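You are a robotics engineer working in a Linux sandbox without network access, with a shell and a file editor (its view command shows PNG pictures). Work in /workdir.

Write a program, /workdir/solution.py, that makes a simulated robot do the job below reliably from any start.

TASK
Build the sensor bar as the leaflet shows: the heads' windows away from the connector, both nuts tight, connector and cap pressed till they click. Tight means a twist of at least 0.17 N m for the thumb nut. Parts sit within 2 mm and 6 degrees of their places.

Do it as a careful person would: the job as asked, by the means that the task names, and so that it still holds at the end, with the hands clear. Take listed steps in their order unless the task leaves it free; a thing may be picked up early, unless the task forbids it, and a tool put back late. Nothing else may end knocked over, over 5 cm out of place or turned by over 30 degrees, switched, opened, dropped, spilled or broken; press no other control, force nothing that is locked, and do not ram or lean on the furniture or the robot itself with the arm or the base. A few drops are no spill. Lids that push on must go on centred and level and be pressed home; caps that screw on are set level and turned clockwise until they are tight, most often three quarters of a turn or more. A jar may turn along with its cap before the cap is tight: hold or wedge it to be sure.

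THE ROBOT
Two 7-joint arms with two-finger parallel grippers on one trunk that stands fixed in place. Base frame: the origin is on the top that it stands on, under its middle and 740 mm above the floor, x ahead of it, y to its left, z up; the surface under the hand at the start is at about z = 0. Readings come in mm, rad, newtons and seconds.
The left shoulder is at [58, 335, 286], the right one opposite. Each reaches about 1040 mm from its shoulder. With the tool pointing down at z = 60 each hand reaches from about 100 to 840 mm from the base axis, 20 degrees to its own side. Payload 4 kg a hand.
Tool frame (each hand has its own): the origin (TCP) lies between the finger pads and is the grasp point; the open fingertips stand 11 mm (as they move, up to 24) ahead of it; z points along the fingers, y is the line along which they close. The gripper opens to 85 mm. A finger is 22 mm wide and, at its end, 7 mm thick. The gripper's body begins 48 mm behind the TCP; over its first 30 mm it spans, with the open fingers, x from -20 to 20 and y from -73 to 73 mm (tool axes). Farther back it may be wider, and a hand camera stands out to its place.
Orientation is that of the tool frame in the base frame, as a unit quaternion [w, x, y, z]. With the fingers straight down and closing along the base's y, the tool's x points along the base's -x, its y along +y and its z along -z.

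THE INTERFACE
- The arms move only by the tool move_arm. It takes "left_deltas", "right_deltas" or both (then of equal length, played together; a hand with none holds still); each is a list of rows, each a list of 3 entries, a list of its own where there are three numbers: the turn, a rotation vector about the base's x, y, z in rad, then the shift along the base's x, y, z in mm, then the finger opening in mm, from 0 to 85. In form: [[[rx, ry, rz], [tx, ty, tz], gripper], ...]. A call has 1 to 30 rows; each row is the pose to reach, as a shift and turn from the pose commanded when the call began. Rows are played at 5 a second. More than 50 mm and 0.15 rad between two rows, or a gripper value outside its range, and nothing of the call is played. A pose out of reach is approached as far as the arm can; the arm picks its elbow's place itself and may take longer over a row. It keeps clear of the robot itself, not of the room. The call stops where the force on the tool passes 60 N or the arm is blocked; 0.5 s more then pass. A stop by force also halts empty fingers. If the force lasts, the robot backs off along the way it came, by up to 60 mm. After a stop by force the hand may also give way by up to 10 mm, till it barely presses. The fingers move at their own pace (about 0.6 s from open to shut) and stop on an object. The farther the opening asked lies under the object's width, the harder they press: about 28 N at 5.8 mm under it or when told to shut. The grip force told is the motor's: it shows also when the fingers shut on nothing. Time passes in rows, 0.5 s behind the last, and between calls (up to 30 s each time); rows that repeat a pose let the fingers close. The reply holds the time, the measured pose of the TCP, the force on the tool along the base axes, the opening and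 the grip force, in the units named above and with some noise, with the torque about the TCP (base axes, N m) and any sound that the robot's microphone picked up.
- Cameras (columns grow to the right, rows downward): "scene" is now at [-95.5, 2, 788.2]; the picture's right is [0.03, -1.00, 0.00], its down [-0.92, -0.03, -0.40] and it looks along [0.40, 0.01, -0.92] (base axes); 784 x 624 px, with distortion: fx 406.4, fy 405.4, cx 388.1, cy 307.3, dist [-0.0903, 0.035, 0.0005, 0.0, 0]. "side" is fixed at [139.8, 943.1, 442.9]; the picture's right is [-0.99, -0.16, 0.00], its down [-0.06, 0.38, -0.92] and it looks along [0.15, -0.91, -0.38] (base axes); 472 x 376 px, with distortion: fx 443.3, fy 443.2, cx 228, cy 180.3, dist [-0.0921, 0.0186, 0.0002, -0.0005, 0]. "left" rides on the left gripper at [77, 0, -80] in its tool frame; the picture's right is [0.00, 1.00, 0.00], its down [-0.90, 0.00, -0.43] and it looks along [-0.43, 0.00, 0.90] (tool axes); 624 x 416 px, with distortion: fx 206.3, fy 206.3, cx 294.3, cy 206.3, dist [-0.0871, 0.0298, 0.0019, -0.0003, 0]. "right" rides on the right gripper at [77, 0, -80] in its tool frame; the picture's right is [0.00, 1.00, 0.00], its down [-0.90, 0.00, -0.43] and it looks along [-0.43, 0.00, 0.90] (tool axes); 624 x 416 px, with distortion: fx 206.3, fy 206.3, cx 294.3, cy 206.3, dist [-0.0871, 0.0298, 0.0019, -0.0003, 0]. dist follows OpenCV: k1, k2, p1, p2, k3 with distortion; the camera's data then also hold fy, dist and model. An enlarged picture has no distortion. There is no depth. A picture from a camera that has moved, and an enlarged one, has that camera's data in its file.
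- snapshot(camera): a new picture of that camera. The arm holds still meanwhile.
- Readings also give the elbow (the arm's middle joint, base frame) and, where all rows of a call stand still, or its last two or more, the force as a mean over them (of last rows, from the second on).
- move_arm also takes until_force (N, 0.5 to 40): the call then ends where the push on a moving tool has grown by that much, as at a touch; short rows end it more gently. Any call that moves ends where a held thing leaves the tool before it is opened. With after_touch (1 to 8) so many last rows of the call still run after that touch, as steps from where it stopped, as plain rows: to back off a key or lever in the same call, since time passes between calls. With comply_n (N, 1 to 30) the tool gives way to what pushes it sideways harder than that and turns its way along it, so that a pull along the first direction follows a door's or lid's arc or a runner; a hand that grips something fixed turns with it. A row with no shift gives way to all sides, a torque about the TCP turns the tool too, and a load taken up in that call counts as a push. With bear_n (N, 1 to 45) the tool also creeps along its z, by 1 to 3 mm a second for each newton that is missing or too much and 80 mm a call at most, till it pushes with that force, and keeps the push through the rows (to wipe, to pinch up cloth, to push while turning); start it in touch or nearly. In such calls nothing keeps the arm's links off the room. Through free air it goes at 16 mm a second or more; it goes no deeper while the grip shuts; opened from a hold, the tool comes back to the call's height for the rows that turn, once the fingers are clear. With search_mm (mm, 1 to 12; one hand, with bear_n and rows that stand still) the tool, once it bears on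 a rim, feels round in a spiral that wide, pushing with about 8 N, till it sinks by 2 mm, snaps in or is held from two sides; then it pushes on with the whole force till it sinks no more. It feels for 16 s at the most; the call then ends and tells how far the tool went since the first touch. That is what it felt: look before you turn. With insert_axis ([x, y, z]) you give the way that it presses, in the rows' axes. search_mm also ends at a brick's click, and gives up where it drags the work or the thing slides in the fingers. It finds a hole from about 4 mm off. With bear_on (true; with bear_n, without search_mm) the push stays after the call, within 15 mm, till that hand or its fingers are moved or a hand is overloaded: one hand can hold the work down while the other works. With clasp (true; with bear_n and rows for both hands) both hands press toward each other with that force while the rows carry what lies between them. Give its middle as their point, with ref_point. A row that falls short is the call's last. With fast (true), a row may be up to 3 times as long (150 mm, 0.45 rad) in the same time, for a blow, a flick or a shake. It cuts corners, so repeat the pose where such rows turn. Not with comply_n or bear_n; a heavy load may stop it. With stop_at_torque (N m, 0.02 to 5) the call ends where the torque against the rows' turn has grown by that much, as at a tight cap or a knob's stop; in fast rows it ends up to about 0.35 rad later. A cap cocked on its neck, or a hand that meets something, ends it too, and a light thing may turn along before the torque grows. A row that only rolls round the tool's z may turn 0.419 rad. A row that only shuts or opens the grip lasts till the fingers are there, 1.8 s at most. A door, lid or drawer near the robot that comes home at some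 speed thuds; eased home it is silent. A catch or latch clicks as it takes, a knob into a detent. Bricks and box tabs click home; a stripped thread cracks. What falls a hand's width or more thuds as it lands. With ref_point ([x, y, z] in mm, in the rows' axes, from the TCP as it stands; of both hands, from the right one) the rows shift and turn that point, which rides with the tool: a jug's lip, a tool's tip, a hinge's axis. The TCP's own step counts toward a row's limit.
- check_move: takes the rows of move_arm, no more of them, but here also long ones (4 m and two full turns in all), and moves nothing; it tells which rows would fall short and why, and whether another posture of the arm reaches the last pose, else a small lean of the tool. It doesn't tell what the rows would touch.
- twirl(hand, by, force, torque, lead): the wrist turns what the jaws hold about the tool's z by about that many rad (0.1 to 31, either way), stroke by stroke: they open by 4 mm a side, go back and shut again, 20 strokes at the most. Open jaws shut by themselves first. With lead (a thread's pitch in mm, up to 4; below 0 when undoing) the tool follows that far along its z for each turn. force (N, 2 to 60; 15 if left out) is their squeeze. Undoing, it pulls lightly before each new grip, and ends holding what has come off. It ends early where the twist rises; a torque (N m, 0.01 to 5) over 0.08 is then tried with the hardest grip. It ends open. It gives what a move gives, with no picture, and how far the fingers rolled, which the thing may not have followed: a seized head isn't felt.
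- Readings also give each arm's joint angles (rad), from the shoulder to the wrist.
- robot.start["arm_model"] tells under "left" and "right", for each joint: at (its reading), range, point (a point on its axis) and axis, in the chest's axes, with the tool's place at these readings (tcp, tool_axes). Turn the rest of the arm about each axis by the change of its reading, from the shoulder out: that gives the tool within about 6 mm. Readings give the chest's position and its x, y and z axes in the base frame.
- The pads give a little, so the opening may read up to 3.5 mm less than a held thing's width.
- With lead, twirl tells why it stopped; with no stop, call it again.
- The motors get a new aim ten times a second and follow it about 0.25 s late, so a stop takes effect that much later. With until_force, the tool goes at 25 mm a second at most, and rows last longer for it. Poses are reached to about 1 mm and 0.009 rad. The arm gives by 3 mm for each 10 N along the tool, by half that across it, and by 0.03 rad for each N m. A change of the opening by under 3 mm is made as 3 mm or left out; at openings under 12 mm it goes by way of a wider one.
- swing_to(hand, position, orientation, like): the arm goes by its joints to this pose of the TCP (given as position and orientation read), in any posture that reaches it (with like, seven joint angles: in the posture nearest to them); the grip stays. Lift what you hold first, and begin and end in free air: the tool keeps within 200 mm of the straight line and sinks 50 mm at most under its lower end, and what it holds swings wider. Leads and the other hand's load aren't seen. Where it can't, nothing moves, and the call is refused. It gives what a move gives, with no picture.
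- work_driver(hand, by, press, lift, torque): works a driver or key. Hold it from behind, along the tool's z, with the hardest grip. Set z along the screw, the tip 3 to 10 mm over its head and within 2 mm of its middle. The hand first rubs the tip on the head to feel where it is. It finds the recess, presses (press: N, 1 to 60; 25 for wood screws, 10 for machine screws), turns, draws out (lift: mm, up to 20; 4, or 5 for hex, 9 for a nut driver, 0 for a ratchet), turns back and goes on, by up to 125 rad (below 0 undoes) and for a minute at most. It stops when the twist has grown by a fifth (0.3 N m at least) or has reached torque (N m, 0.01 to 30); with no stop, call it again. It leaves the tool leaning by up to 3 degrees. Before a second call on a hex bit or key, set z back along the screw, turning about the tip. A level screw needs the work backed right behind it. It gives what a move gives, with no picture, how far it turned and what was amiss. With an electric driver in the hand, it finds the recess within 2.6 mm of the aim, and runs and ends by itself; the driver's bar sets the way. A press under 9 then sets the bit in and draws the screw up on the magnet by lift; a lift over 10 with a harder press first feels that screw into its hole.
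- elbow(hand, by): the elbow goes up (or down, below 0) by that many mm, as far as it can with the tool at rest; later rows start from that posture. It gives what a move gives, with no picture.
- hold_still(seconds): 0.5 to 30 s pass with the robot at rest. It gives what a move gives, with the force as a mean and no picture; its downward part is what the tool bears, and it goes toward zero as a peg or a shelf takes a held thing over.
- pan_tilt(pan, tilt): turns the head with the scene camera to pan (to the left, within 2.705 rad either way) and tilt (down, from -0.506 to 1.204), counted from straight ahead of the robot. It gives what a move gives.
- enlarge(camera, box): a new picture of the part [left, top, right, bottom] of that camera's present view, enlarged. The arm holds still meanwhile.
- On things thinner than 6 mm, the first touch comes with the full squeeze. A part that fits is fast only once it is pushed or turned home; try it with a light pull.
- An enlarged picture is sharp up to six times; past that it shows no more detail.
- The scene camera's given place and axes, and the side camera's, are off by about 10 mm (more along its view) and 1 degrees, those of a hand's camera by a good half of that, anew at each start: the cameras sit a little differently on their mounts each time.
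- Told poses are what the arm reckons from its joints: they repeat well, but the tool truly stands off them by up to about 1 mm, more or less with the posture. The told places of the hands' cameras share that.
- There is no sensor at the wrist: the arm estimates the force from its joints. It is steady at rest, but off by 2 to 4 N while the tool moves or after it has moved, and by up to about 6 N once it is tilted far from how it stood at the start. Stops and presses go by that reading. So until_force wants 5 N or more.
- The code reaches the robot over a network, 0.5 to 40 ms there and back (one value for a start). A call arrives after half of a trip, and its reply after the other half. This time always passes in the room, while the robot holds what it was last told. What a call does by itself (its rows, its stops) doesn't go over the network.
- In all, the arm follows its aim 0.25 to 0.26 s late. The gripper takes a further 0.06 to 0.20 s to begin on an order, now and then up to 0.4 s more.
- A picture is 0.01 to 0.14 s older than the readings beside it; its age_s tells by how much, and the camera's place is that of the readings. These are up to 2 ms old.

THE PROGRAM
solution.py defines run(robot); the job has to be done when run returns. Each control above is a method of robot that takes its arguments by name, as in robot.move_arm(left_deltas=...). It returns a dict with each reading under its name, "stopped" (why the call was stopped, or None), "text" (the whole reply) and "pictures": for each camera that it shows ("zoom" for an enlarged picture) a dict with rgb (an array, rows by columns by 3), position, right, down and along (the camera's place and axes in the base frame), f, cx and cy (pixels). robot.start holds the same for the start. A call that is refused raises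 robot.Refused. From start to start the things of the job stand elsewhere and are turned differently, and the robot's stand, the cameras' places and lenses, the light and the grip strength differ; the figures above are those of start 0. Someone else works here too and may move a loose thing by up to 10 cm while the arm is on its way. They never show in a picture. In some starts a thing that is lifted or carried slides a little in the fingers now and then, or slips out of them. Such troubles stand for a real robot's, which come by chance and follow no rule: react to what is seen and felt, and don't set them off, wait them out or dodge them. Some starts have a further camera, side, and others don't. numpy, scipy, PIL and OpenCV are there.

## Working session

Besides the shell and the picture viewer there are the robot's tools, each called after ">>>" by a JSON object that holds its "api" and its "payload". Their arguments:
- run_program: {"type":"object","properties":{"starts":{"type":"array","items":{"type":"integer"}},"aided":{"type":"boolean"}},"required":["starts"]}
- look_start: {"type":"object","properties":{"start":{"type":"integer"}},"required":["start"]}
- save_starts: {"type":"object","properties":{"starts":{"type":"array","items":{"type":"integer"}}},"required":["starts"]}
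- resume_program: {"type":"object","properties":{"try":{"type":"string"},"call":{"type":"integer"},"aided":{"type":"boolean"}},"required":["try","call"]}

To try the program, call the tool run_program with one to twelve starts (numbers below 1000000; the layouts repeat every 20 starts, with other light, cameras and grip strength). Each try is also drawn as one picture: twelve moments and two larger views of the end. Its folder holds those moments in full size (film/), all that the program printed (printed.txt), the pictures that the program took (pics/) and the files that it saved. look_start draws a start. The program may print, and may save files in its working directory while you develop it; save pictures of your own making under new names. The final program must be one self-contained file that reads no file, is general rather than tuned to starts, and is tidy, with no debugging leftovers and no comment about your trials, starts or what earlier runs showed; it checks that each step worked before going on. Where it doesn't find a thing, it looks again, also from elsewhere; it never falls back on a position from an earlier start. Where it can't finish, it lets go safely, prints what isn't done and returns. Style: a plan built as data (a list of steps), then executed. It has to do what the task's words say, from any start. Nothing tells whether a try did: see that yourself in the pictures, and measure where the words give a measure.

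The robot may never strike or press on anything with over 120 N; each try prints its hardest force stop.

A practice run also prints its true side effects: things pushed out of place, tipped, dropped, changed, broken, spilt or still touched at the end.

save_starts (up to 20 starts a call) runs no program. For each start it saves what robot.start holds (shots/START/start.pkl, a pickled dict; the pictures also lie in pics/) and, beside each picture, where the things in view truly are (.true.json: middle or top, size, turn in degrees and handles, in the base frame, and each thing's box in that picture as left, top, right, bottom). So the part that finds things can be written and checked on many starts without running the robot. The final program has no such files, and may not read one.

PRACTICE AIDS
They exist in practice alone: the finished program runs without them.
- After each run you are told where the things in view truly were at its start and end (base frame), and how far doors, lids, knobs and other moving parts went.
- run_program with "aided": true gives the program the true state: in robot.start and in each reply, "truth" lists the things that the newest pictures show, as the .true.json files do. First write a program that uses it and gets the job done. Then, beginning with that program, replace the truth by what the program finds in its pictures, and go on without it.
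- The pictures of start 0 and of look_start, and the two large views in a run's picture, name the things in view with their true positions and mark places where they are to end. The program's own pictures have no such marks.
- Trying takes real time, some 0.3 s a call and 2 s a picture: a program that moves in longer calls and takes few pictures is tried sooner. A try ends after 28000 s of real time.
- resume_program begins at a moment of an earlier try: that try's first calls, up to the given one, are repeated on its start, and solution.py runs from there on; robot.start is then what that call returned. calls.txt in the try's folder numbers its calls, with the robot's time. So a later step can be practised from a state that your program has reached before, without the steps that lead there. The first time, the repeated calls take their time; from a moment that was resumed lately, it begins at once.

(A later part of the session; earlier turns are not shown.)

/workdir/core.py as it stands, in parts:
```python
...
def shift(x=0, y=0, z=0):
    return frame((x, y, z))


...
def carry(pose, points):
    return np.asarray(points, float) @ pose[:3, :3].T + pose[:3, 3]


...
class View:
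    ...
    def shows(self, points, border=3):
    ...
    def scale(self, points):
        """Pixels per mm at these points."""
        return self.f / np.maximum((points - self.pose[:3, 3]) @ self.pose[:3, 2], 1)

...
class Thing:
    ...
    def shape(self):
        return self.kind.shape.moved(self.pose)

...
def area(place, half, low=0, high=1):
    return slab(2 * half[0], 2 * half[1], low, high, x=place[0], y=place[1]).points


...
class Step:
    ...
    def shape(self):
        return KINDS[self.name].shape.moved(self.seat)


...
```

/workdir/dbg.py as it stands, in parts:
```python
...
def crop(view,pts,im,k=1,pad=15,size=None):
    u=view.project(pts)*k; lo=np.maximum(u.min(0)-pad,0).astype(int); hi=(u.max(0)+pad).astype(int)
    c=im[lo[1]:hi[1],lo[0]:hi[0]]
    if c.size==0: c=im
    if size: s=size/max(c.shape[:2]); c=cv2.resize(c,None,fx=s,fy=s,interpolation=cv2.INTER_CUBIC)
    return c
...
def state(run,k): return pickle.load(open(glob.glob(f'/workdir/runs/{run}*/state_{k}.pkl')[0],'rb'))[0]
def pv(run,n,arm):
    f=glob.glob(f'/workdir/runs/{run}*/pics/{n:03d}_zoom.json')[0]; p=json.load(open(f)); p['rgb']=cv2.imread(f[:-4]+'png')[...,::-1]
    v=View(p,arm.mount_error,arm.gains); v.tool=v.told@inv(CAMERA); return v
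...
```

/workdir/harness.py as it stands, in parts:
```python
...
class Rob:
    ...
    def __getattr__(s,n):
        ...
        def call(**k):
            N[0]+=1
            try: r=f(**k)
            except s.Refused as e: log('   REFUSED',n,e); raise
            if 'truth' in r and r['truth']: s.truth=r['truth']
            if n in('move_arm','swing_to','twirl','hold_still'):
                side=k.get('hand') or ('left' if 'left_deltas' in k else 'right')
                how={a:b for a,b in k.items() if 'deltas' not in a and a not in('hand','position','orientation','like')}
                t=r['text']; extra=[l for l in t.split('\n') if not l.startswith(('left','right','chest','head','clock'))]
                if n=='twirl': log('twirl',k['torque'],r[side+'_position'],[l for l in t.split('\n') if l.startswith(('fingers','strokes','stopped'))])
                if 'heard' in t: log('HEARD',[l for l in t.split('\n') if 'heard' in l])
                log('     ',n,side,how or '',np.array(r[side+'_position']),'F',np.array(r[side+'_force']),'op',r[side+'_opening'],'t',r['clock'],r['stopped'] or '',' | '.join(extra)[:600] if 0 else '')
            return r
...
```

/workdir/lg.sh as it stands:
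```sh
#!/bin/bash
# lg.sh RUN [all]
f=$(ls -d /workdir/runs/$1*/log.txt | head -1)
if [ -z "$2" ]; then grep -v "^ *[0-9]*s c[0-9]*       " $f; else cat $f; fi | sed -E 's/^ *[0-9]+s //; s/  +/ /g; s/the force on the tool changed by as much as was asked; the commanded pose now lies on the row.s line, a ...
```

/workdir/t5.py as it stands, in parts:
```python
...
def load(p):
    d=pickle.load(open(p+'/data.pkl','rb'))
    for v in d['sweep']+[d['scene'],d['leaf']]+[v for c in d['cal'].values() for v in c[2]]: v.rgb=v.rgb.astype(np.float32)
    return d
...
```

>>> {"api": "run_program", "payload": {"starts": [100,108,110,115,104,107]}}

```text
start 100: the program ran to its end; ended at 1397 s after 646 calls; force stops 0; side effects: none; picture: runs/029_start100/film.png
truly, at the start (base frame, mm): circuit board middle [286.0, 346.0, 17.0], turned -65.0 degrees; light baffle middle [516.0, 384.0, 12.0], turned -63.0 degrees; cover plate middle [212.0, 317.0, 16.0], turned -65.0 degrees; sensor head middle [195.0, -126.0, 24.0], turned -103.0 degrees; red lens middle [459.0, -377.0, 8.0], turned -130.0 degrees; sensor head middle [184.0, -174.0, 24.0], turned -103.0 degrees; green lens middle [176.0, -27.0, 8.0], turned 98.0 degrees; sensor head middle [172.0, -223.0, 24.0], turned -103.0 degrees; yellow lens middle [466.0, -155.0, 8.0], turned 59.0 degrees; sensor head middle [161.0, -272.0, 24.0], turned -103.0 degrees; purple lens middle [437.0, -4.0, 8.0], turned -10.0 degrees; thumb nut middle [209.0, 19.0, 7.0], turned -9.0 degrees; thumb nut middle [423.0, -73.0, 7.0], turned 135.0 degrees; round connector middle [110.0, -402.0, 10.0], turned 4.0 degrees; connector cap middle [367.0, -49.0, 7.0], turned 179.0 degrees; leaflet middle [611.0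, -48.0, 133.0], turned -94.0 degrees
truly, at the end (base frame, mm): circuit board middle [315.0, 51.0, 24.0], turned -90.0 degrees; light baffle middle [315.0, 65.0, 33.0], turned -90.0 degrees; cover plate middle [315.0, 65.0, 49.0], turned -90.0 degrees; sensor head middle [315.0, 116.0, 31.0], turned -90.0 degrees; red lens middle [315.0, 119.0, 48.0], turned 3.0 degrees; sensor head middle [314.0, 44.0, 31.0], turned -90.0 degrees; green lens middle [315.0, 83.0, 48.0], turned 146.0 degrees; sensor head middle [315.0, 8.0, 31.0], turned -90.0 degrees; yellow lens middle [315.0, 47.0, 48.0], turned -79.0 degrees; sensor head middle [315.0, 80.0, 31.0], turned -90.0 degrees; purple lens middle [315.0, 11.0, 48.0], turned -12.0 degrees; thumb nut middle [315.0, 147.0, 60.0], turned 99.0 degrees; thumb nut middle [315.0, -17.0, 60.0], turned 66.0 degrees; round connector middle [315.0, -45.0, 26.0], turned -123.0 degrees; connector cap middle [315.0, -45.0, 37.0], turned -92.0 degrees
The sensor bar is built.

start 108: the program ran to its end; ended at 1422 s after 733 calls; force stops 0; side effects: none; picture: runs/029_start108/film.png
truly, at the start (base frame, mm): circuit board middle [294.0, 276.0, 17.0], turned -111.0 degrees; light baffle middle [463.0, 169.0, 12.0], turned 154.0 degrees; cover plate middle [220.0, 309.0, 16.0], turned -111.0 degrees; sensor head middle [250.0, -314.0, 24.0], turned -88.0 degrees; red lens middle [222.0, -232.0, 8.0], turned -137.0 degrees; sensor head middle [252.0, -364.0, 24.0], turned -88.0 degrees; green lens middle [462.0, -136.0, 8.0], turned 31.0 degrees; sensor head middle [254.0, -414.0, 24.0], turned -88.0 degrees; sensor head middle [256.0, -464.0, 24.0], turned -88.0 degrees; purple lens middle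 [389.0, -182.0, 8.0], turned -67.0 degrees; thumb nut middle [167.0, -47.0, 7.0], turned 38.0 degrees; thumb nut middle [436.0, -476.0, 7.0], turned 84.0 degrees; round connector middle [188.0, -147.0, 10.0], turned 167.0 degrees; connector cap middle [442.0, -356.0, 7.0], turned 75.0 degrees; leaflet middle [622.0, -149.0, 133.0], turned -99.0 degrees; small parts rack middle [313.0, -387.0, 10.0], turned -88.0 degrees
truly, at the end (base frame, mm): circuit board middle [315.0, -50.0, 24.0], turned -90.0 degrees; light baffle middle [315.0, -35.0, 33.0], turned 90.0 degrees; cover plate middle [315.0, -35.0, 49.0], turned 90.0 degrees; sensor head middle [315.0, 15.0, 31.0], turned -90.0 degrees; red lens middle [315.0, 19.0, 48.0], turned 130.0 degrees; sensor head middle [315.0, -21.0, 31.0], turned -90.0 degrees; green lens middle [315.0, -17.0, 48.0], turned 172.0 degrees; sensor head middle [315.0, -57.0, 31.0], turned -90.0 degrees; yellow lens middle [315.0, -53.0, 48.0], turned -2.0 degrees; sensor head middle [315.0, -93.0, 31.0], turned -90.0 degrees; purple lens middle [315.0, -89.0, 48.0], turned -17.0 degrees; thumb nut middle [315.0, 47.0, 60.0], turned 104.0 degrees; thumb nut middle [-36.0, 88.0, 12.0], turned 144.0 degrees; round connector middle [315.0, -145.0, 27.0], turned 115.0 degrees; connector cap middle [442.0, -356.0, 7.0], turned 75.0 degrees
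Trouble with the connector: the connector isn't where it was.
Trouble with the connector: the left arm finds no free way.
Trouble with the nut: the nut has slipped out of the fingers.
Trouble with the nut: no camera gets there.
Trouble with the nut: no camera gets there.
Trouble with the nut: no camera gets there.
Trouble with the nut: no camera gets there.
Trouble with the nut: no camera gets there.
Trouble with the nut: no camera gets there.
Trouble with the nut: no camera gets there.
Giving up: the nut has failed 8 times.
Not fitted: nut, cap.

start 110: the program ran to its end; ended at 743 s after 354 calls; force stops 0; side effects: none; picture: runs/029_start110/film.png
truly, at the start (base frame, mm): circuit board middle [358.0, 359.0, 17.0], turned -63.0 degrees; light baffle middle [553.0, 392.0, 12.0], turned 94.0 degrees; cover plate middle [284.0, 327.0, 16.0], turned -63.0 degrees; sensor head middle [259.0, -187.0, 24.0], turned -89.0 degrees; red lens middle [319.0, -429.0, 8.0], turned 54.0 degrees; sensor head middle [260.0, -237.0, 24.0], turned -89.0 degrees; green lens middle [449.0, -328.0, 8.0], turned 150.0 degrees; sensor head middle [261.0, -287.0, 24.0], turned -89.0 degrees; yellow lens middle [446.0, -190.0, 8.0], turned -46.0 degrees; sensor head middle [262.0, -337.0, 24.0], turned -89.0 degrees; purple lens middle [431.0, -64.0, 8.0], turned 162.0 degrees; thumb nut middle [207.0, -41.0, 7.0], turned 89.0 degrees; thumb nut middle [203.0, -117.0, 7.0], turned 53.0 degrees; round connector middle [365.0, -73.0, 10.0], turned -94.0 degrees; connector cap middle [171.0, -184.0, 7.0], turned -93.0 degrees; leaflet middle [626.0, 52.0, 133.0], turned -84.0 degrees
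truly, at the end (base frame, mm): circuit board middle [315.0, 50.0, 24.0], turned -90.0 degrees; light baffle middle [553.0, 392.0, 12.0], turned 94.0 degrees; cover plate middle [284.0, 327.0, 16.0], turned -63.0 degrees; sensor head middle [314.0, 7.0, 31.0], turned -90.0 degrees; red lens middle [319.0, -429.0, 8.0], turned 54.0 degrees; sensor head middle [315.0, 115.0, 31.0], turned -90.0 degrees; green lens middle [449.0, -328.0, 8.0], turned 150.0 degrees; sensor head middle [314.0, 79.0, 31.0], turned -90.0 degrees; yellow lens middle [446.0, -190.0, 8.0], turned -46.0 degrees; sensor head middle [314.0, 43.0, 31.0], turned -90.0 degrees; purple lens middle [431.0, -64.0, 8.0], turned 162.0 degrees; thumb nut middle [207.0, -41.0, 7.0], turned 89.0 degrees; thumb nut middle [203.0, -117.0, 7.0], turned 53.0 degrees; round connector middle [365.0, -73.0, 10.0], turned -94.0 degrees; connector cap middle [171.0, -184.0, 7.0], turned -93.0 degrees
Trouble with the connector: the connector isn't where it was.
Trouble with the connector: the fingers have missed the connector.
Trouble with the connector: the connector isn't where it was.
Trouble with the connector: the connector isn't where it was.
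Trouble with the connector: the connector isn't where it was.
Trouble with the connector: the fingers have missed the connector.
Trouble with the connector: the fingers have missed the connector.
Trouble with the connector: the connector isn't where it was.
Giving up: the connector has failed 8 times.
Not fitted: connector, baffle, red lens, green lens, yellow lens, purple lens, cover, nut, nut, cap.

start 115: the program ran to its end; ended at 1500 s after 669 calls; force stops 0; side effects: none; picture: runs/029_start115/film.png
truly, at the start (base frame, mm): circuit board middle [252.0, 395.0, 17.0], turned -102.0 degrees; light baffle middle [473.0, 485.0, 12.0], turned -174.0 degrees; cover plate middle [174.0, 417.0, 16.0], turned -102.0 degrees; sensor head middle [215.0, -102.0, 24.0], turned -83.0 degrees; red lens middle [160.0, -24.0, 8.0], turned -161.0 degrees; sensor head middle [221.0, -152.0, 24.0], turned -83.0 degrees; green lens middle [369.0, 34.0, 8.0], turned 80.0 degrees; sensor head middle [227.0, -201.0, 24.0], turned -83.0 degrees; yellow lens middle [452.0, -275.0, 8.0], turned -112.0 degrees; sensor head middle [232.0, -251.0, 24.0], turned -83.0 degrees; purple lens middle [228.0, 117.0, 8.0], turned 123.0 degrees; thumb nut middle [372.0, -330.0, 7.0], turned 124.0 degrees; thumb nut middle [252.0, 24.0, 7.0], turned -22.0 degrees; round connector middle [265.0, -353.0, 10.0], turned 124.0 degrees; connector cap middle [441.0, -42.0, 7.0], turned 175.0 degrees; bar base middle [315.0, 150.0, 34.0], turned -90.0 degrees
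truly, at the end (base frame, mm): circuit board middle [315.0, 150.0, 24.0], turned -90.0 degrees; light baffle middle [315.0, 165.0, 33.0], turned 90.0 degrees; cover plate middle [315.0, 165.0, 49.0], turned -90.0 degrees; sensor head middle [315.0, 107.0, 31.0], turned -90.0 degrees; red lens middle [315.0, 219.0, 48.0], turned -113.0 degrees; sensor head middle [315.0, 143.0, 31.0], turned -90.0 degrees; green lens middle [315.0, 183.0, 48.0], turned 133.0 degrees; sensor head middle [315.0, 179.0, 31.0], turned -90.0 degrees; yellow lens middle [315.0, 147.0, 48.0], turned 114.0 degrees; sensor head middle [315.0, 215.0, 31.0], turned -90.0 degrees; purple lens middle [315.0, 111.0, 48.0], turned 76.0 degrees; thumb nut middle [315.0, 83.0, 60.0], turned 48.0 degrees; thumb nut middle [315.0, 247.0, 60.0], turned 21.0 degrees; round connector middle [315.0, 55.0, 26.0], turned 14.0 degrees; connector cap middle [315.0, 55.0, 37.0], turned 177.0 degrees
The sensor bar is built.

start 104: the program ran to its end; ended at 1504 s after 656 calls; force stops 0; side effects: none; picture: runs/029_start104/film.png
truly, at the start (base frame, mm): circuit board middle [214.0, 480.0, 17.0], turned -102.0 degrees; light baffle middle [470.0, 552.0, 12.0], turned -148.0 degrees; cover plate middle [137.0, 502.0, 16.0], turned -102.0 degrees; sensor head middle [251.0, 57.0, 24.0], turned -93.0 degrees; red lens middle [474.0, -15.0, 8.0], turned -35.0 degrees; sensor head middle [249.0, 7.0, 24.0], turned -93.0 degrees; green lens middle [239.0, -224.0, 8.0], turned -74.0 degrees; sensor head middle [247.0, -43.0, 24.0], turned -93.0 degrees; yellow lens middle [462.0, 31.0, 8.0], turned 115.0 degrees; sensor head middle [245.0, -93.0, 24.0], turned -93.0 degrees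; purple lens middle [383.0, -230.0, 8.0], turned -142.0 degrees; thumb nut middle [192.0, 258.0, 7.0], turned -125.0 degrees; thumb nut middle [368.0, 208.0, 7.0], turned -58.0 degrees; round connector middle [462.0, 179.0, 10.0], turned -147.0 degrees; connector cap middle [161.0, -147.0, 7.0], turned -162.0 degrees; small parts rack middle [308.0, -21.0, 10.0], turned -93.0 degrees
truly, at the end (base frame, mm): circuit board middle [315.0, 250.0, 24.0], turned -90.0 degrees; light baffle middle [315.0, 264.0, 33.0], turned -90.0 degrees; cover plate middle [315.0, 265.0, 49.0], turned -90.0 degrees; sensor head middle [316.0, 315.0, 31.0], turned -90.0 degrees; red lens middle [316.0, 319.0, 48.0], turned -119.0 degrees; sensor head middle [315.0, 243.0, 31.0], turned -90.0 degrees; green lens middle [315.0, 283.0, 48.0], turned -75.0 degrees; sensor head middle [315.0, 207.0, 31.0], turned -90.0 degrees; yellow lens middle [315.0, 247.0, 48.0], turned -66.0 degrees; sensor head middle [315.0, 279.0, 31.0], turned -90.0 degrees; purple lens middle [315.0, 211.0, 48.0], turned 171.0 degrees; thumb nut middle [315.0, 347.0, 60.0], turned -157.0 degrees; thumb nut middle [315.0, 183.0, 60.0], turned 6.0 degrees; round connector middle [315.0, 155.0, 26.0], turned -176.0 degrees; connector cap middle [315.0, 154.0, 38.0], turned -31.0 degrees; plate rest middle [176.0, 493.0, 6.0], turned -102.0 degrees
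The sensor bar is built.

start 107: the program ran to its end; ended at 1072 s after 517 calls; force stops 0; side effects: none; picture: runs/029_start107/film.png
truly, at the start (base frame, mm): circuit board middle [241.0, 78.0, 17.0], turned -64.0 degrees; light baffle middle [434.0, 130.0, 12.0], turned -41.0 degrees; cover plate middle [167.0, 48.0, 16.0], turned -64.0 degrees; sensor head middle [247.0, -441.0, 24.0], turned -90.0 degrees; red lens middle [176.0, -424.0, 8.0], turned -127.0 degrees; sensor head middle [247.0, -491.0, 24.0], turned -90.0 degrees; green lens middle [420.0, -203.0, 8.0], turned 100.0 degrees; sensor head middle [247.0, -541.0, 24.0], turned -90.0 degrees; yellow lens middle [438.0, -455.0, 8.0], turned -112.0 degrees; sensor head middle [246.0, -591.0, 24.0], turned -90.0 degrees; purple lens middle [232.0, -726.0, 8.0], turned 21.0 degrees; thumb nut middle [170.0, -477.0, 7.0], turned -135.0 degrees; thumb nut middle [161.0, -309.0, 7.0], turned -115.0 degrees; round connector middle [523.0, -534.0, 10.0], turned -70.0 degrees; connector cap middle [466.0, -573.0, 7.0], turned 90.0 degrees; small parts rack middle [307.0, -516.0, 10.0], turned -90.0 degrees
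truly, at the end (base frame, mm): circuit board middle [316.0, -250.0, 24.0], turned -90.0 degrees; light baffle middle [315.0, -236.0, 33.0], turned -90.0 degrees; cover plate middle [167.0, 48.0, 16.0], turned -64.0 degrees; sensor head middle [316.0, -294.0, 31.0], turned -90.0 degrees; red lens middle [119.0, -384.0, 8.0], turned -139.0 degrees; sensor head middle [316.0, -222.0, 31.0], turned -90.0 degrees; green lens middle [420.0, -203.0, 8.0], turned 100.0 degrees; sensor head middle [316.0, -258.0, 31.0], turned -90.0 degrees; yellow lens middle [438.0, -455.0, 8.0], turned -112.0 degrees; sensor head middle [316.0, -186.0, 31.0], turned -90.0 degrees; purple lens middle [232.0, -726.0, 8.0], turned 21.0 degrees; thumb nut middle [170.0, -477.0, 7.0], turned -135.0 degrees; thumb nut middle [161.0, -309.0, 7.0], turned -115.0 degrees; round connector middle [315.0, -345.0, 27.0], turned -146.0 degrees; connector cap middle [466.0, -573.0, 7.0], turned 90.0 degrees
Trouble with the red lens: the fingers have missed the red lens.
Trouble with the red lens: the fingers have missed the red lens.
Trouble with the red lens: the fingers have missed the red lens.
Trouble with the red lens: the left arm finds no free way.
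Trouble with the red lens: the fingers have missed the red lens.
Trouble with the red lens: the fingers have missed the red lens.
Trouble with the red lens: the fingers have missed the red lens.
Trouble with the red lens: the fingers have missed the red lens.
Giving up: the red lens has failed 8 times.
Not fitted: red lens, green lens, yellow lens, purple lens, cover, nut, nut, cap.
```

```bash
cd /workdir; for d in runs/029*; do echo $d; tail -1 $d/log.txt; done; awk 'NR%4==0' /tmp/mon.txt
```

```text
runs/029_start100
1170s c646 END
runs/029_start104
1270s c656 END
runs/029_start107
 833s c517 END
runs/029_start108
1120s c733 END
runs/029_start110
 665s c354 END
runs/029_start115
1274s c669 END
16:47:12 982 : 9.97, 5.09, 2.45 13
16:51:13 854 : 3.88, 4.29, 2.75 13
16:55:14 744 : 2.29, 3.35, 2.73 11
16:59:14 670 : 0.51, 2.05, 2.36 9
17:03:14 536 : 0.13, 0.98, 1.84 6
```

```bash
cd /workdir; ./lg.sh 029_start107 all | sed -n '/STEP 7/,$p' | head -75 | cut -c1-150
```

```text
c334 STEP 7 red lens
c335 swing_to right [ 289.8 -594.9 197.2] F [ 0. 0.2 -0.1] op 21.6 t 610.4 
c336 swing_to right [ -88.4 -705.5 233.4] F [-0.5 0.4 -0.4] op 21.6 t 613.8 
c337 swing_to left [-87.6 704.9 233.1] F [ 0.5 1.8 -0.4] op 49.5 t 614.6 
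c338 swing_to right [ 176.6 -428.2 140.8] F [ 0.3 -2. -0.7] op 21.6 t 617.7 
c339 fit 132 bears_out score 0.52 sup 0.45 [-0.06 -1.22 -0.6 ] [-0.28 0.49 0.27]
c339 update tray True [ 307.51 -515.68 0. ] yaw -90.4 tilt 0.0
c339 fit 133 bears_out score 0.71 sup 0.93 [-0.4 0.3 -0.12] [0.01 0.01 1.61]
c339 update nut True [ 170.9 -476.54 0. ] yaw -4.7 tilt 0.0
c339 fit 134 bears_out score 0.71 sup 0.89 [-0.14 2.25 0.02] [ 0.01 0. -0.39]
c339 update nut True [ 161.69 -309.3 0. ] yaw 2.0 tilt 0.0
c339 fit 135 bears_out score 0.96 sup 1.13 [-0.2 1.28 -0.16] [ 0.05 0. -0.05]
c339 update red lens True [ 176.7 -423.29 0. ] yaw -0.5 tilt 0.0
c340 search red lens [ 176.17 -421.48 0. ] yaw 2.7 tilt 0.0
c340 fit 136 bears_out score 0.91 sup 1.07 [ 0.03 -0.43 -0.55] [0.23 0.01 0.79]
c340 update red lens True [ 176.17 -421.48 0. ] yaw 2.7 tilt 0.0
c340 fit 137 refine score 0.91 sup 1.07 [ 0.03 -0.43 -0.55] [0.23 0.01 0.79]
c340 fit 138 refine score 0.91 sup 1.07 [-0.01 0.21 -0.13] [1.45 0. 0.42]
c341 move_arm right [ 177.1 -428.5 140.9] F [ 0.2 -1.8 -0.7] op 21.6 t 624.6 
c342 swing_to right [ 177.9 -457.5 135.8] F [-0.3 1.6 -0.6] op 21.6 t 625.9 
c344 move_arm right {'until_force': 12} [ 177.2 -456.5 65.9] F [-0.2 0.3 0. ] op 21.6 t 629.5 
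c345 fit 139 refine score 0.91 sup 1.10 [-0.34 1.23 -0.28] [-0.02 0. 1.37]
c345 fit 140 refine score 0.91 sup 1.10 [-0. 0.07 -0.2 ] [-1.45 -0.13 0.57]
c346 move_arm right {'until_force': 8} [ 177.2 -449.3 54.1] F [0.6 0. 0.1] op 21.6 t 631.0 
c347 move_arm right {'until_force': 8} [ 176.8 -438.2 35. ] F [-0.1 -0.2 0.2] op 21.6 t 632.9 
c348 move_arm right [ 177.1 -438.7 36.2] F [-0.3 -1.3 3.4] op 0.0 t 634.3 
c348 !! take the fingers have missed the red lens
c348 TROUBLE red lens the fingers have missed the red lens
c348 == saved t348
c348 RECOVER True
c349 move_arm right [ 177. -438.6 36.3] F [-0.6 0. -1. ] op 7.9 t 635.6 
c350 move_arm right {'until_force': 15} [ 176.3 -438.7 128. ] F [-1.5 -0.2 -1.9] op 7.9 t 640.1 
c350 STEP 7 red lens
c351 swing_to right [ -88.3 -705.4 233.3] F [-0.9 -0.3 -0.5] op 7.9 t 643.0 
c352 swing_to left [-87.6 704.8 233.1] F [ 0.6 1.9 -0.5] op 49.5 t 644.0 
c353 swing_to right [ 177.6 -426.1 141.3] F [ 0.1 -2. -1.3] op 7.9 t 647.3 
c354 fit 141 bears_out score 0.50 sup 0.42 [-0.67 -0.91 -0.52] [-0.31 0.3 0.22]
c354 search tray 
c354 search tray 
c354 update tray False [ 307.51 -515.68 0. ] yaw -90.4 tilt 0.0
c354 fit 142 bears_out score 0.69 sup 0.90 [-0.88 0.27 -0.08] [-0. 0.01 1.13]
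c354 update nut True [ 170.9 -476.54 0. ] yaw -4.7 tilt 0.0
c354 fit 143 bears_out score 0.65 sup 0.73 [-0.57 2.2 -0. ] [0. 0. 0.83]
c354 update nut True [ 161.69 -309.3 0. ] yaw 2.0 tilt 0.0
c354 fit 144 bears_out score 0.94 sup 1.11 [-0.85 2.69 -0.14] [ 0.04 0. -3.93]
c354 update red lens True [ 176.17 -421.48 0. ] yaw 2.7 tilt 0.0
c355 search red lens [ 174.8 -418.53 0. ] yaw -1.2 tilt 0.0
c355 fit 145 bears_out score 0.91 sup 1.07 [ 0.18 -0.42 -0.57] [0.21 0.08 0.62]
c355 update red lens True [ 174.8 -418.53 0. ] yaw -1.2 tilt 0.0
c355 fit 146 refine score 0.91 sup 1.07 [ 0.18 -0.42 -0.57] [0.21 0.08 0.62]
c355 fit 147 refine score 0.91 sup 1.08 [-0.11 0.25 -0.25] [1.34 0.53 0.1 ]
c356 move_arm right [ 177.9 -426. 141.2] F [-0.2 -1.5 -1.4] op 22.9 t 655.0 
c357 swing_to right [ 200. -444.2 136. ] F [-0.7 -1.6 0.4] op 22.9 t 656.3 
c359 move_arm right {'until_force': 12} [ 198.8 -444.4 65.2] F [0.1 0. 0.6] op 22.9 t 659.8 
c360 fit 148 refine score 0.93 sup 1.13 [-1.62 0.23 -0.39] [ 0.01 -0.02 1.11]
c360 fit 149 refine score 0.92 sup 1.12 [-0.11 0.11 -0.31] [-1.26 -1.36 0.49]
c361 move_arm right {'until_force': 8} [ 192.9 -439.5 54. ] F [ 0.5 -0.6 0.6] op 22.9 t 661.3 
c362 move_arm right {'until_force': 8} [ 185.5 -431.3 34.2] F [ 1. -1.4 0.6] op 22.9 t 663.3 
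c363 move_arm right [ 185.4 -431.2 34.1] F [ 1. -1.7 -0.5] op 0.0 t 664.4 
c363 !! take the fingers have missed the red lens
c363 TROUBLE red lens the fingers have missed the red lens
c363 == saved t363
c363 RECOVER True
c364 move_arm right [ 185.5 -431.3 34.1] F [ 0.9 -1.9 -0.4] op 7.9 t 665.5 
c365 move_arm right {'until_force': 15} [ 185.4 -431.5 130. ] F [-0.7 -0.7 -2.4] op 7.9 t 670.0 
c365 STEP 7 red lens
c366 swing_to right [ 131.1 -611.1 163. ] F [ 0.7 1.2 -1. ] op 7.9 t 672.4 
c367 swing_to right [ -88.3 -705.3 233.9] F [ 0.1 -0.5 -1.7] op 7.9 t 674.8 
c368 swing_to left [-87.6 704.8 233.1] F [ 0.8 1.8 -0.6] op 49.5 t 675.6 
c369 swing_to right [ 174.2 -423.5 140.7] F [-1.4 -0.6 -1.3] op 7.9 t 678.4 
c370 fit 150 bears_out score 0.60 sup 0.51 [-0.31 -0.96 -0.63] [-0.26 0.57 0.33]
c370 update tray True [ 307.51 -515.68 0. ] yaw -90.4 tilt 0.0
c370 fit 151 bears_out score 0.72 sup 0.95 [-0.75 0.5 -0.09] [ 0.02 -0.02 -0.34]
c370 update nut True [ 170.9 -476.54 0. ] yaw -4.7 tilt 0.0
c370 fit 152 bears_out score 0.72 sup 0.76 [-0.43 5.84 0.04] [0. 0.01 0.65]
```

```bash
cd /workdir; ./lg.sh 029_start110 | grep -E "search conn" | head -3;  ./lg.sh 029_start110 | sed -n '/STEP 5/,$p' | grep -vE "bears_out|RECOVER|saved" | head -70 | cut -c1-170
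```

```text
c55 search connector 
c245 search connector 
c245 search connector [211.04 -41.54 29. ] yaw -0.2 tilt 0.0; [ 206.06 -115.75 24. ] yaw 1.0 tilt 0.0
c226 STEP 5 connector
c245 search connector 
c245 search connector [211.04 -41.54 29. ] yaw -0.2 tilt 0.0; [ 206.06 -115.75 24. ] yaw 1.0 tilt 0.0
c248 search tray [ 319.97 -261.03 0. ] yaw -88.8 tilt 0.0
c248 update tray True [ 319.97 -261.03 0. ] yaw -88.8 tilt 0.0
c248 update nut True [206.58 -40.84 0. ] yaw 3.2 tilt 0.0
c248 update nut True [ 201.68 -116.57 0. ] yaw 2.1 tilt 0.0
c248 search connector [223.47 -39.77 29. ] yaw -1.9 tilt 0.0
c248 update connector True [223.47 -39.77 29. ] yaw -1.9 tilt 0.0
c249 search connector [224.49 -40.83 57. ] yaw -2.5 tilt 180.0
c249 update connector True [224.49 -40.83 57. ] yaw -2.5 tilt 180.0
c249 fit 85 refine score 0.47 sup 0.65 [-0.1 -0.01 0.02] [-0.03 0.01 -1.24]
c249 fit 86 refine score 0.56 sup 0.85 [ 2.97 -0.01 5.3 ] [1.91 0.24 2.72]
c254 fit 87 refine score 0.06 sup -0.20 [-0.09 0.8 0. ] [ 0. -0. -0.04]
c254 fit 88 refine score 0.05 sup -0.23 [0.17 1.42 1.48] [-4.07 1.97 -0.14]
c254 !! take the connector isn't where it was
c254 TROUBLE connector the connector isn't where it was
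c256 STEP 5 connector
c258 update tray True [ 319.97 -261.03 0. ] yaw -88.8 tilt 0.0
c258 update nut True [206.58 -40.84 0. ] yaw 3.2 tilt 0.0
c258 update connector True [224.49 -40.83 57. ] yaw -2.5 tilt 180.0
c259 search connector [224.28 -35.03 29. ] yaw 2.3 tilt 0.0
c259 update connector True [224.28 -35.03 29. ] yaw 2.3 tilt 0.0
c259 fit 93 refine score 0.44 sup 0.58 [ 0.05 0.01 -0.03] [-0.03 0.03 1.28]
c259 fit 94 refine score 0.55 sup 0.82 [ 6.16 1.4 19.38] [-6.34 13.71 3.02]
c264 fit 95 refine score 0.42 sup 0.55 [-0.55 0.23 -0.04] [-0. 0.01 2.66]
c264 fit 96 refine score 0.58 sup 0.87 [ 1.59 0.15 10.26] [-7.34 13.73 2.27]
c267 !! take the fingers have missed the connector
c267 TROUBLE connector the fingers have missed the connector
c269 STEP 5 connector
c271 update tray True [ 319.97 -261.03 0. ] yaw -88.8 tilt 0.0
c271 update nut True [206.58 -40.84 0. ] yaw 3.2 tilt 0.0
c271 update nut True [ 201.68 -116.57 0. ] yaw 2.1 tilt 0.0
c271 update connector True [224.28 -35.03 29. ] yaw 2.3 tilt 0.0
c272 search connector [225.99 -41.66 57. ] yaw -1.6 tilt 180.0
c272 update connector True [225.99 -41.66 57. ] yaw -1.6 tilt 180.0
c272 fit 102 refine score 0.40 sup 0.49 [-0.03 -0. -0.01] [-0.03 0.03 -1.18]
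c272 fit 103 refine score 0.53 sup 0.73 [2.17 0.43 2.88] [-1.42 3.12 0.27]
c279 fit 104 refine score 0.06 sup -0.20 [ 2.87 0.2 -0. ] [ 0. -0.01 0.05]
c279 fit 105 refine score 0.07 sup -0.20 [ 0.1 -2.21 -0.67] [ 6.07 -2.14 -0.37]
c279 !! take the connector isn't where it was
c279 TROUBLE connector the connector isn't where it was
c281 STEP 5 connector
c284 update tray True [ 319.97 -261.03 0. ] yaw -88.8 tilt 0.0
c284 update nut True [206.58 -40.84 0. ] yaw 3.2 tilt 0.0
c284 update nut True [ 201.68 -116.57 0. ] yaw 2.1 tilt 0.0
c284 search connector 
c284 search connector [209.98 -30.77 21.8 ] yaw 163.0 tilt 90.0
c284 update connector False [228.13 -41.23 59.87] yaw -2.5 tilt 176.5
c285 search connector 
c285 search connector [202.17 -51.05 21. ] yaw 1.8 tilt 0.0
c285 update connector False [228.13 -41.23 59.87] yaw -2.5 tilt 176.5
c287 update tray True [ 319.97 -261.03 0. ] yaw -88.8 tilt 0.0
c287 update nut True [206.58 -40.84 0. ] yaw 3.2 tilt 0.0
c287 update nut True [ 201.68 -116.57 0. ] yaw 2.1 tilt 0.0
c287 search connector 
c287 search connector [199.2 -47.71 21. ] yaw 1.4 tilt 0.0
c287 update connector True [199.2 -47.71 21. ] yaw 1.4 tilt 0.0
c288 search connector [199.43 -47.66 49. ] yaw 0.3 tilt 180.0
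c288 update connector True [199.43 -47.66 49. ] yaw 0.3 tilt 180.0
c288 fit 119 refine score 0.42 sup 0.57 [0.03 0.05 0.02] [0. 0. 0.41]
c288 fit 120 refine score 0.50 sup 0.72 [-3.09 -4.12 6.43] [ 9.91 -3.33 0.89]
c300 fit 121 refine score 0.07 sup -0.18 [-1.7 0.79 0. ] [ 0. 0. -0.12]
c300 fit 122 refine score 0.07 sup -0.18 [-0.56 0.52 -1.51] [5.25 9.23 0.53]
c300 !! take the connector isn't where it was
c300 TROUBLE connector the connector isn't where it was
c302 STEP 5 connector
c304 update tray True [ 319.97 -261.03 0. ] yaw -88.8 tilt 0.0
c304 search nut 
c304 search nut [ 200.2 -120.24 15. ] yaw -3.0 tilt 0.0
```

```bash
cd /workdir; export OMP_NUM_THREADS=1 OPENBLAS_NUM_THREADS=1; cat > t27.py <<'EOF'
from dbg import *
import sys
run='029_start110'; b=state(run,5)
P=shift(365,-73,9.5)
out=[]
for f in sorted(glob.glob(f'runs/{run}/pics/*_zoom.json')):
    p=json.load(open(f)); n=int(f.split('/')[-1][:3])
    pos=np.array(p['position'])
    if pos[2]>600 or n>125: continue
    v=pv(run,n,b.arms[0])
    if v.shows(carry(P,[[0,0,0]]),20)[0] and pos[2]>330:
        im=np.ascontiguousarray(np.clip(v.rgb[...,::-1],0,255)).astype(np.uint8)
        c=crop(v,area((365,-73),(45,45),0,20),im,size=400); cv2.putText(c,f'{n} {pos.round()} {v.scale(P[:3,3]):.2f}',(3,14),0,.45,(0,255,255)); out.append(cv2.copyMakeBorder(c,0,400-c.shape[0],0,400-c.shape[1],0))
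print(len(out)); out=out[:6]+[0*out[0]]*6
cv2.imwrite('v/a.png',np.vstack([np.hstack(out[:3]),np.hstack(out[3:6])]))
EOF
python3 t27.py; for r in 100 104 107 108 115; do ./lg.sh 029_start$r | awk '/bears_out/{s=$6" "$8} /update/{if($NF!="" && prev==$1" search") print $3,($4=="lens"?$5:$4),s} /search/{prev=$1" search"}' ; done | sort | awk '{k=$1" "$2; a[k]=a[k]" "$3"/"$4} END{for(k in a) print k":"a[k]}' | cut -c1-400
```

```text
1
green True: 0.53/0.56 0.54/0.60 0.75/0.86 0.75/0.88 0.77/0.88 0.77/0.89 0.80/0.96 0.81/0.94 0.83/0.95
connector False: 0.35/0.35 0.35/0.40 0.41/0.43
cap True: 0.83/0.98 0.85/0.80 0.88/0.84 0.92/1.07 0.96/1.12
tray False: 0.36/0.37 0.37/0.34 0.37/0.35 0.37/0.36 0.38/0.35 0.42/0.34 0.43/0.40 0.44/0.35 0.45/0.41 0.45/0.44 0.46/0.40 0.46/0.41 0.47/0.41 0.50/0.42 0.52/0.37 0.61/0.44
yellow True: 0.84/0.96 0.92/1.06 0.92/1.07 0.92/1.07 0.93/1.09 0.95/1.11
purple True: 0.44/0.48 0.56/0.62 0.65/0.73 0.70/0.80 0.71/0.80
red True: 0.78/0.91 0.88/1.05 0.90/1.04 0.91/1.07 0.91/1.07 0.92/1.11 0.93/1.08 0.93/1.13 0.93/1.14 0.93/1.14 0.94/1.11 0.94/1.14 0.94/1.14 0.95/1.11 0.95/1.11 0.97/1.17
nut True: 0.54/0.66 0.57/0.69 0.57/0.70 0.60/0.75 0.61/0.75 0.61/0.75 0.64/0.80 0.65/0.73 0.65/0.82 0.65/0.82 0.66/0.84 0.68/0.85 0.69/0.90 0.69/0.90 0.70/0.89 0.74/0.93
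board True: 0.64/0.82 0.73/0.97 0.73/0.97 0.73/1.04 0.75/1.00 0.76/1.05 0.77/1.12 0.79/1.06
connector True: 0.39/0.48 0.44/0.57 0.47/0.52 0.48/0.65 0.51/0.71 0.53/0.76 0.53/0.76 0.55/0.80 0.59/0.89 0.60/0.94 0.61/0.60 0.62/0.94 0.63/0.96 0.67/0.72 0.67/1.04 0.68/1.06 0.69/0.79
purple False: 0.29/0.28 0.31/0.31 0.33/0.34 0.37/0.39
cover True: 0.74/0.74 0.85/0.90 0.86/0.72 0.87/0.73 0.91/0.74 0.95/0.82
head True: 0.46/0.64 0.46/0.70 0.47/0.70 0.49/0.75 0.55/0.89 0.55/0.90 0.60/1.01 0.62/1.06 0.67/1.19 0.68/1.04 0.71/1.29 0.72/1.20 0.75/1.30 0.81/1.40 0.81/1.57 0.83/1.57 0.83/1.62 0.83/1.62 0.84/1.88 0.85/1.62 0.86/1.69 0.87/1.65 0.87/1.68 0.87/1.72 0.87/1.72 0.87/1.73 0.88/2.02 0.88/2.02 0.89/1.66 0.89/1.78 0.92/1.90 0.93/1.82 0.93/2.01 0.93/2.04 0.94/2.04 0.95/2.07 0.96/1.71 0.97/1.72
baffle True: 0.81/0.76 0.84/0.95 0.87/0.85 0.91/0.89 0.92/0.89
```

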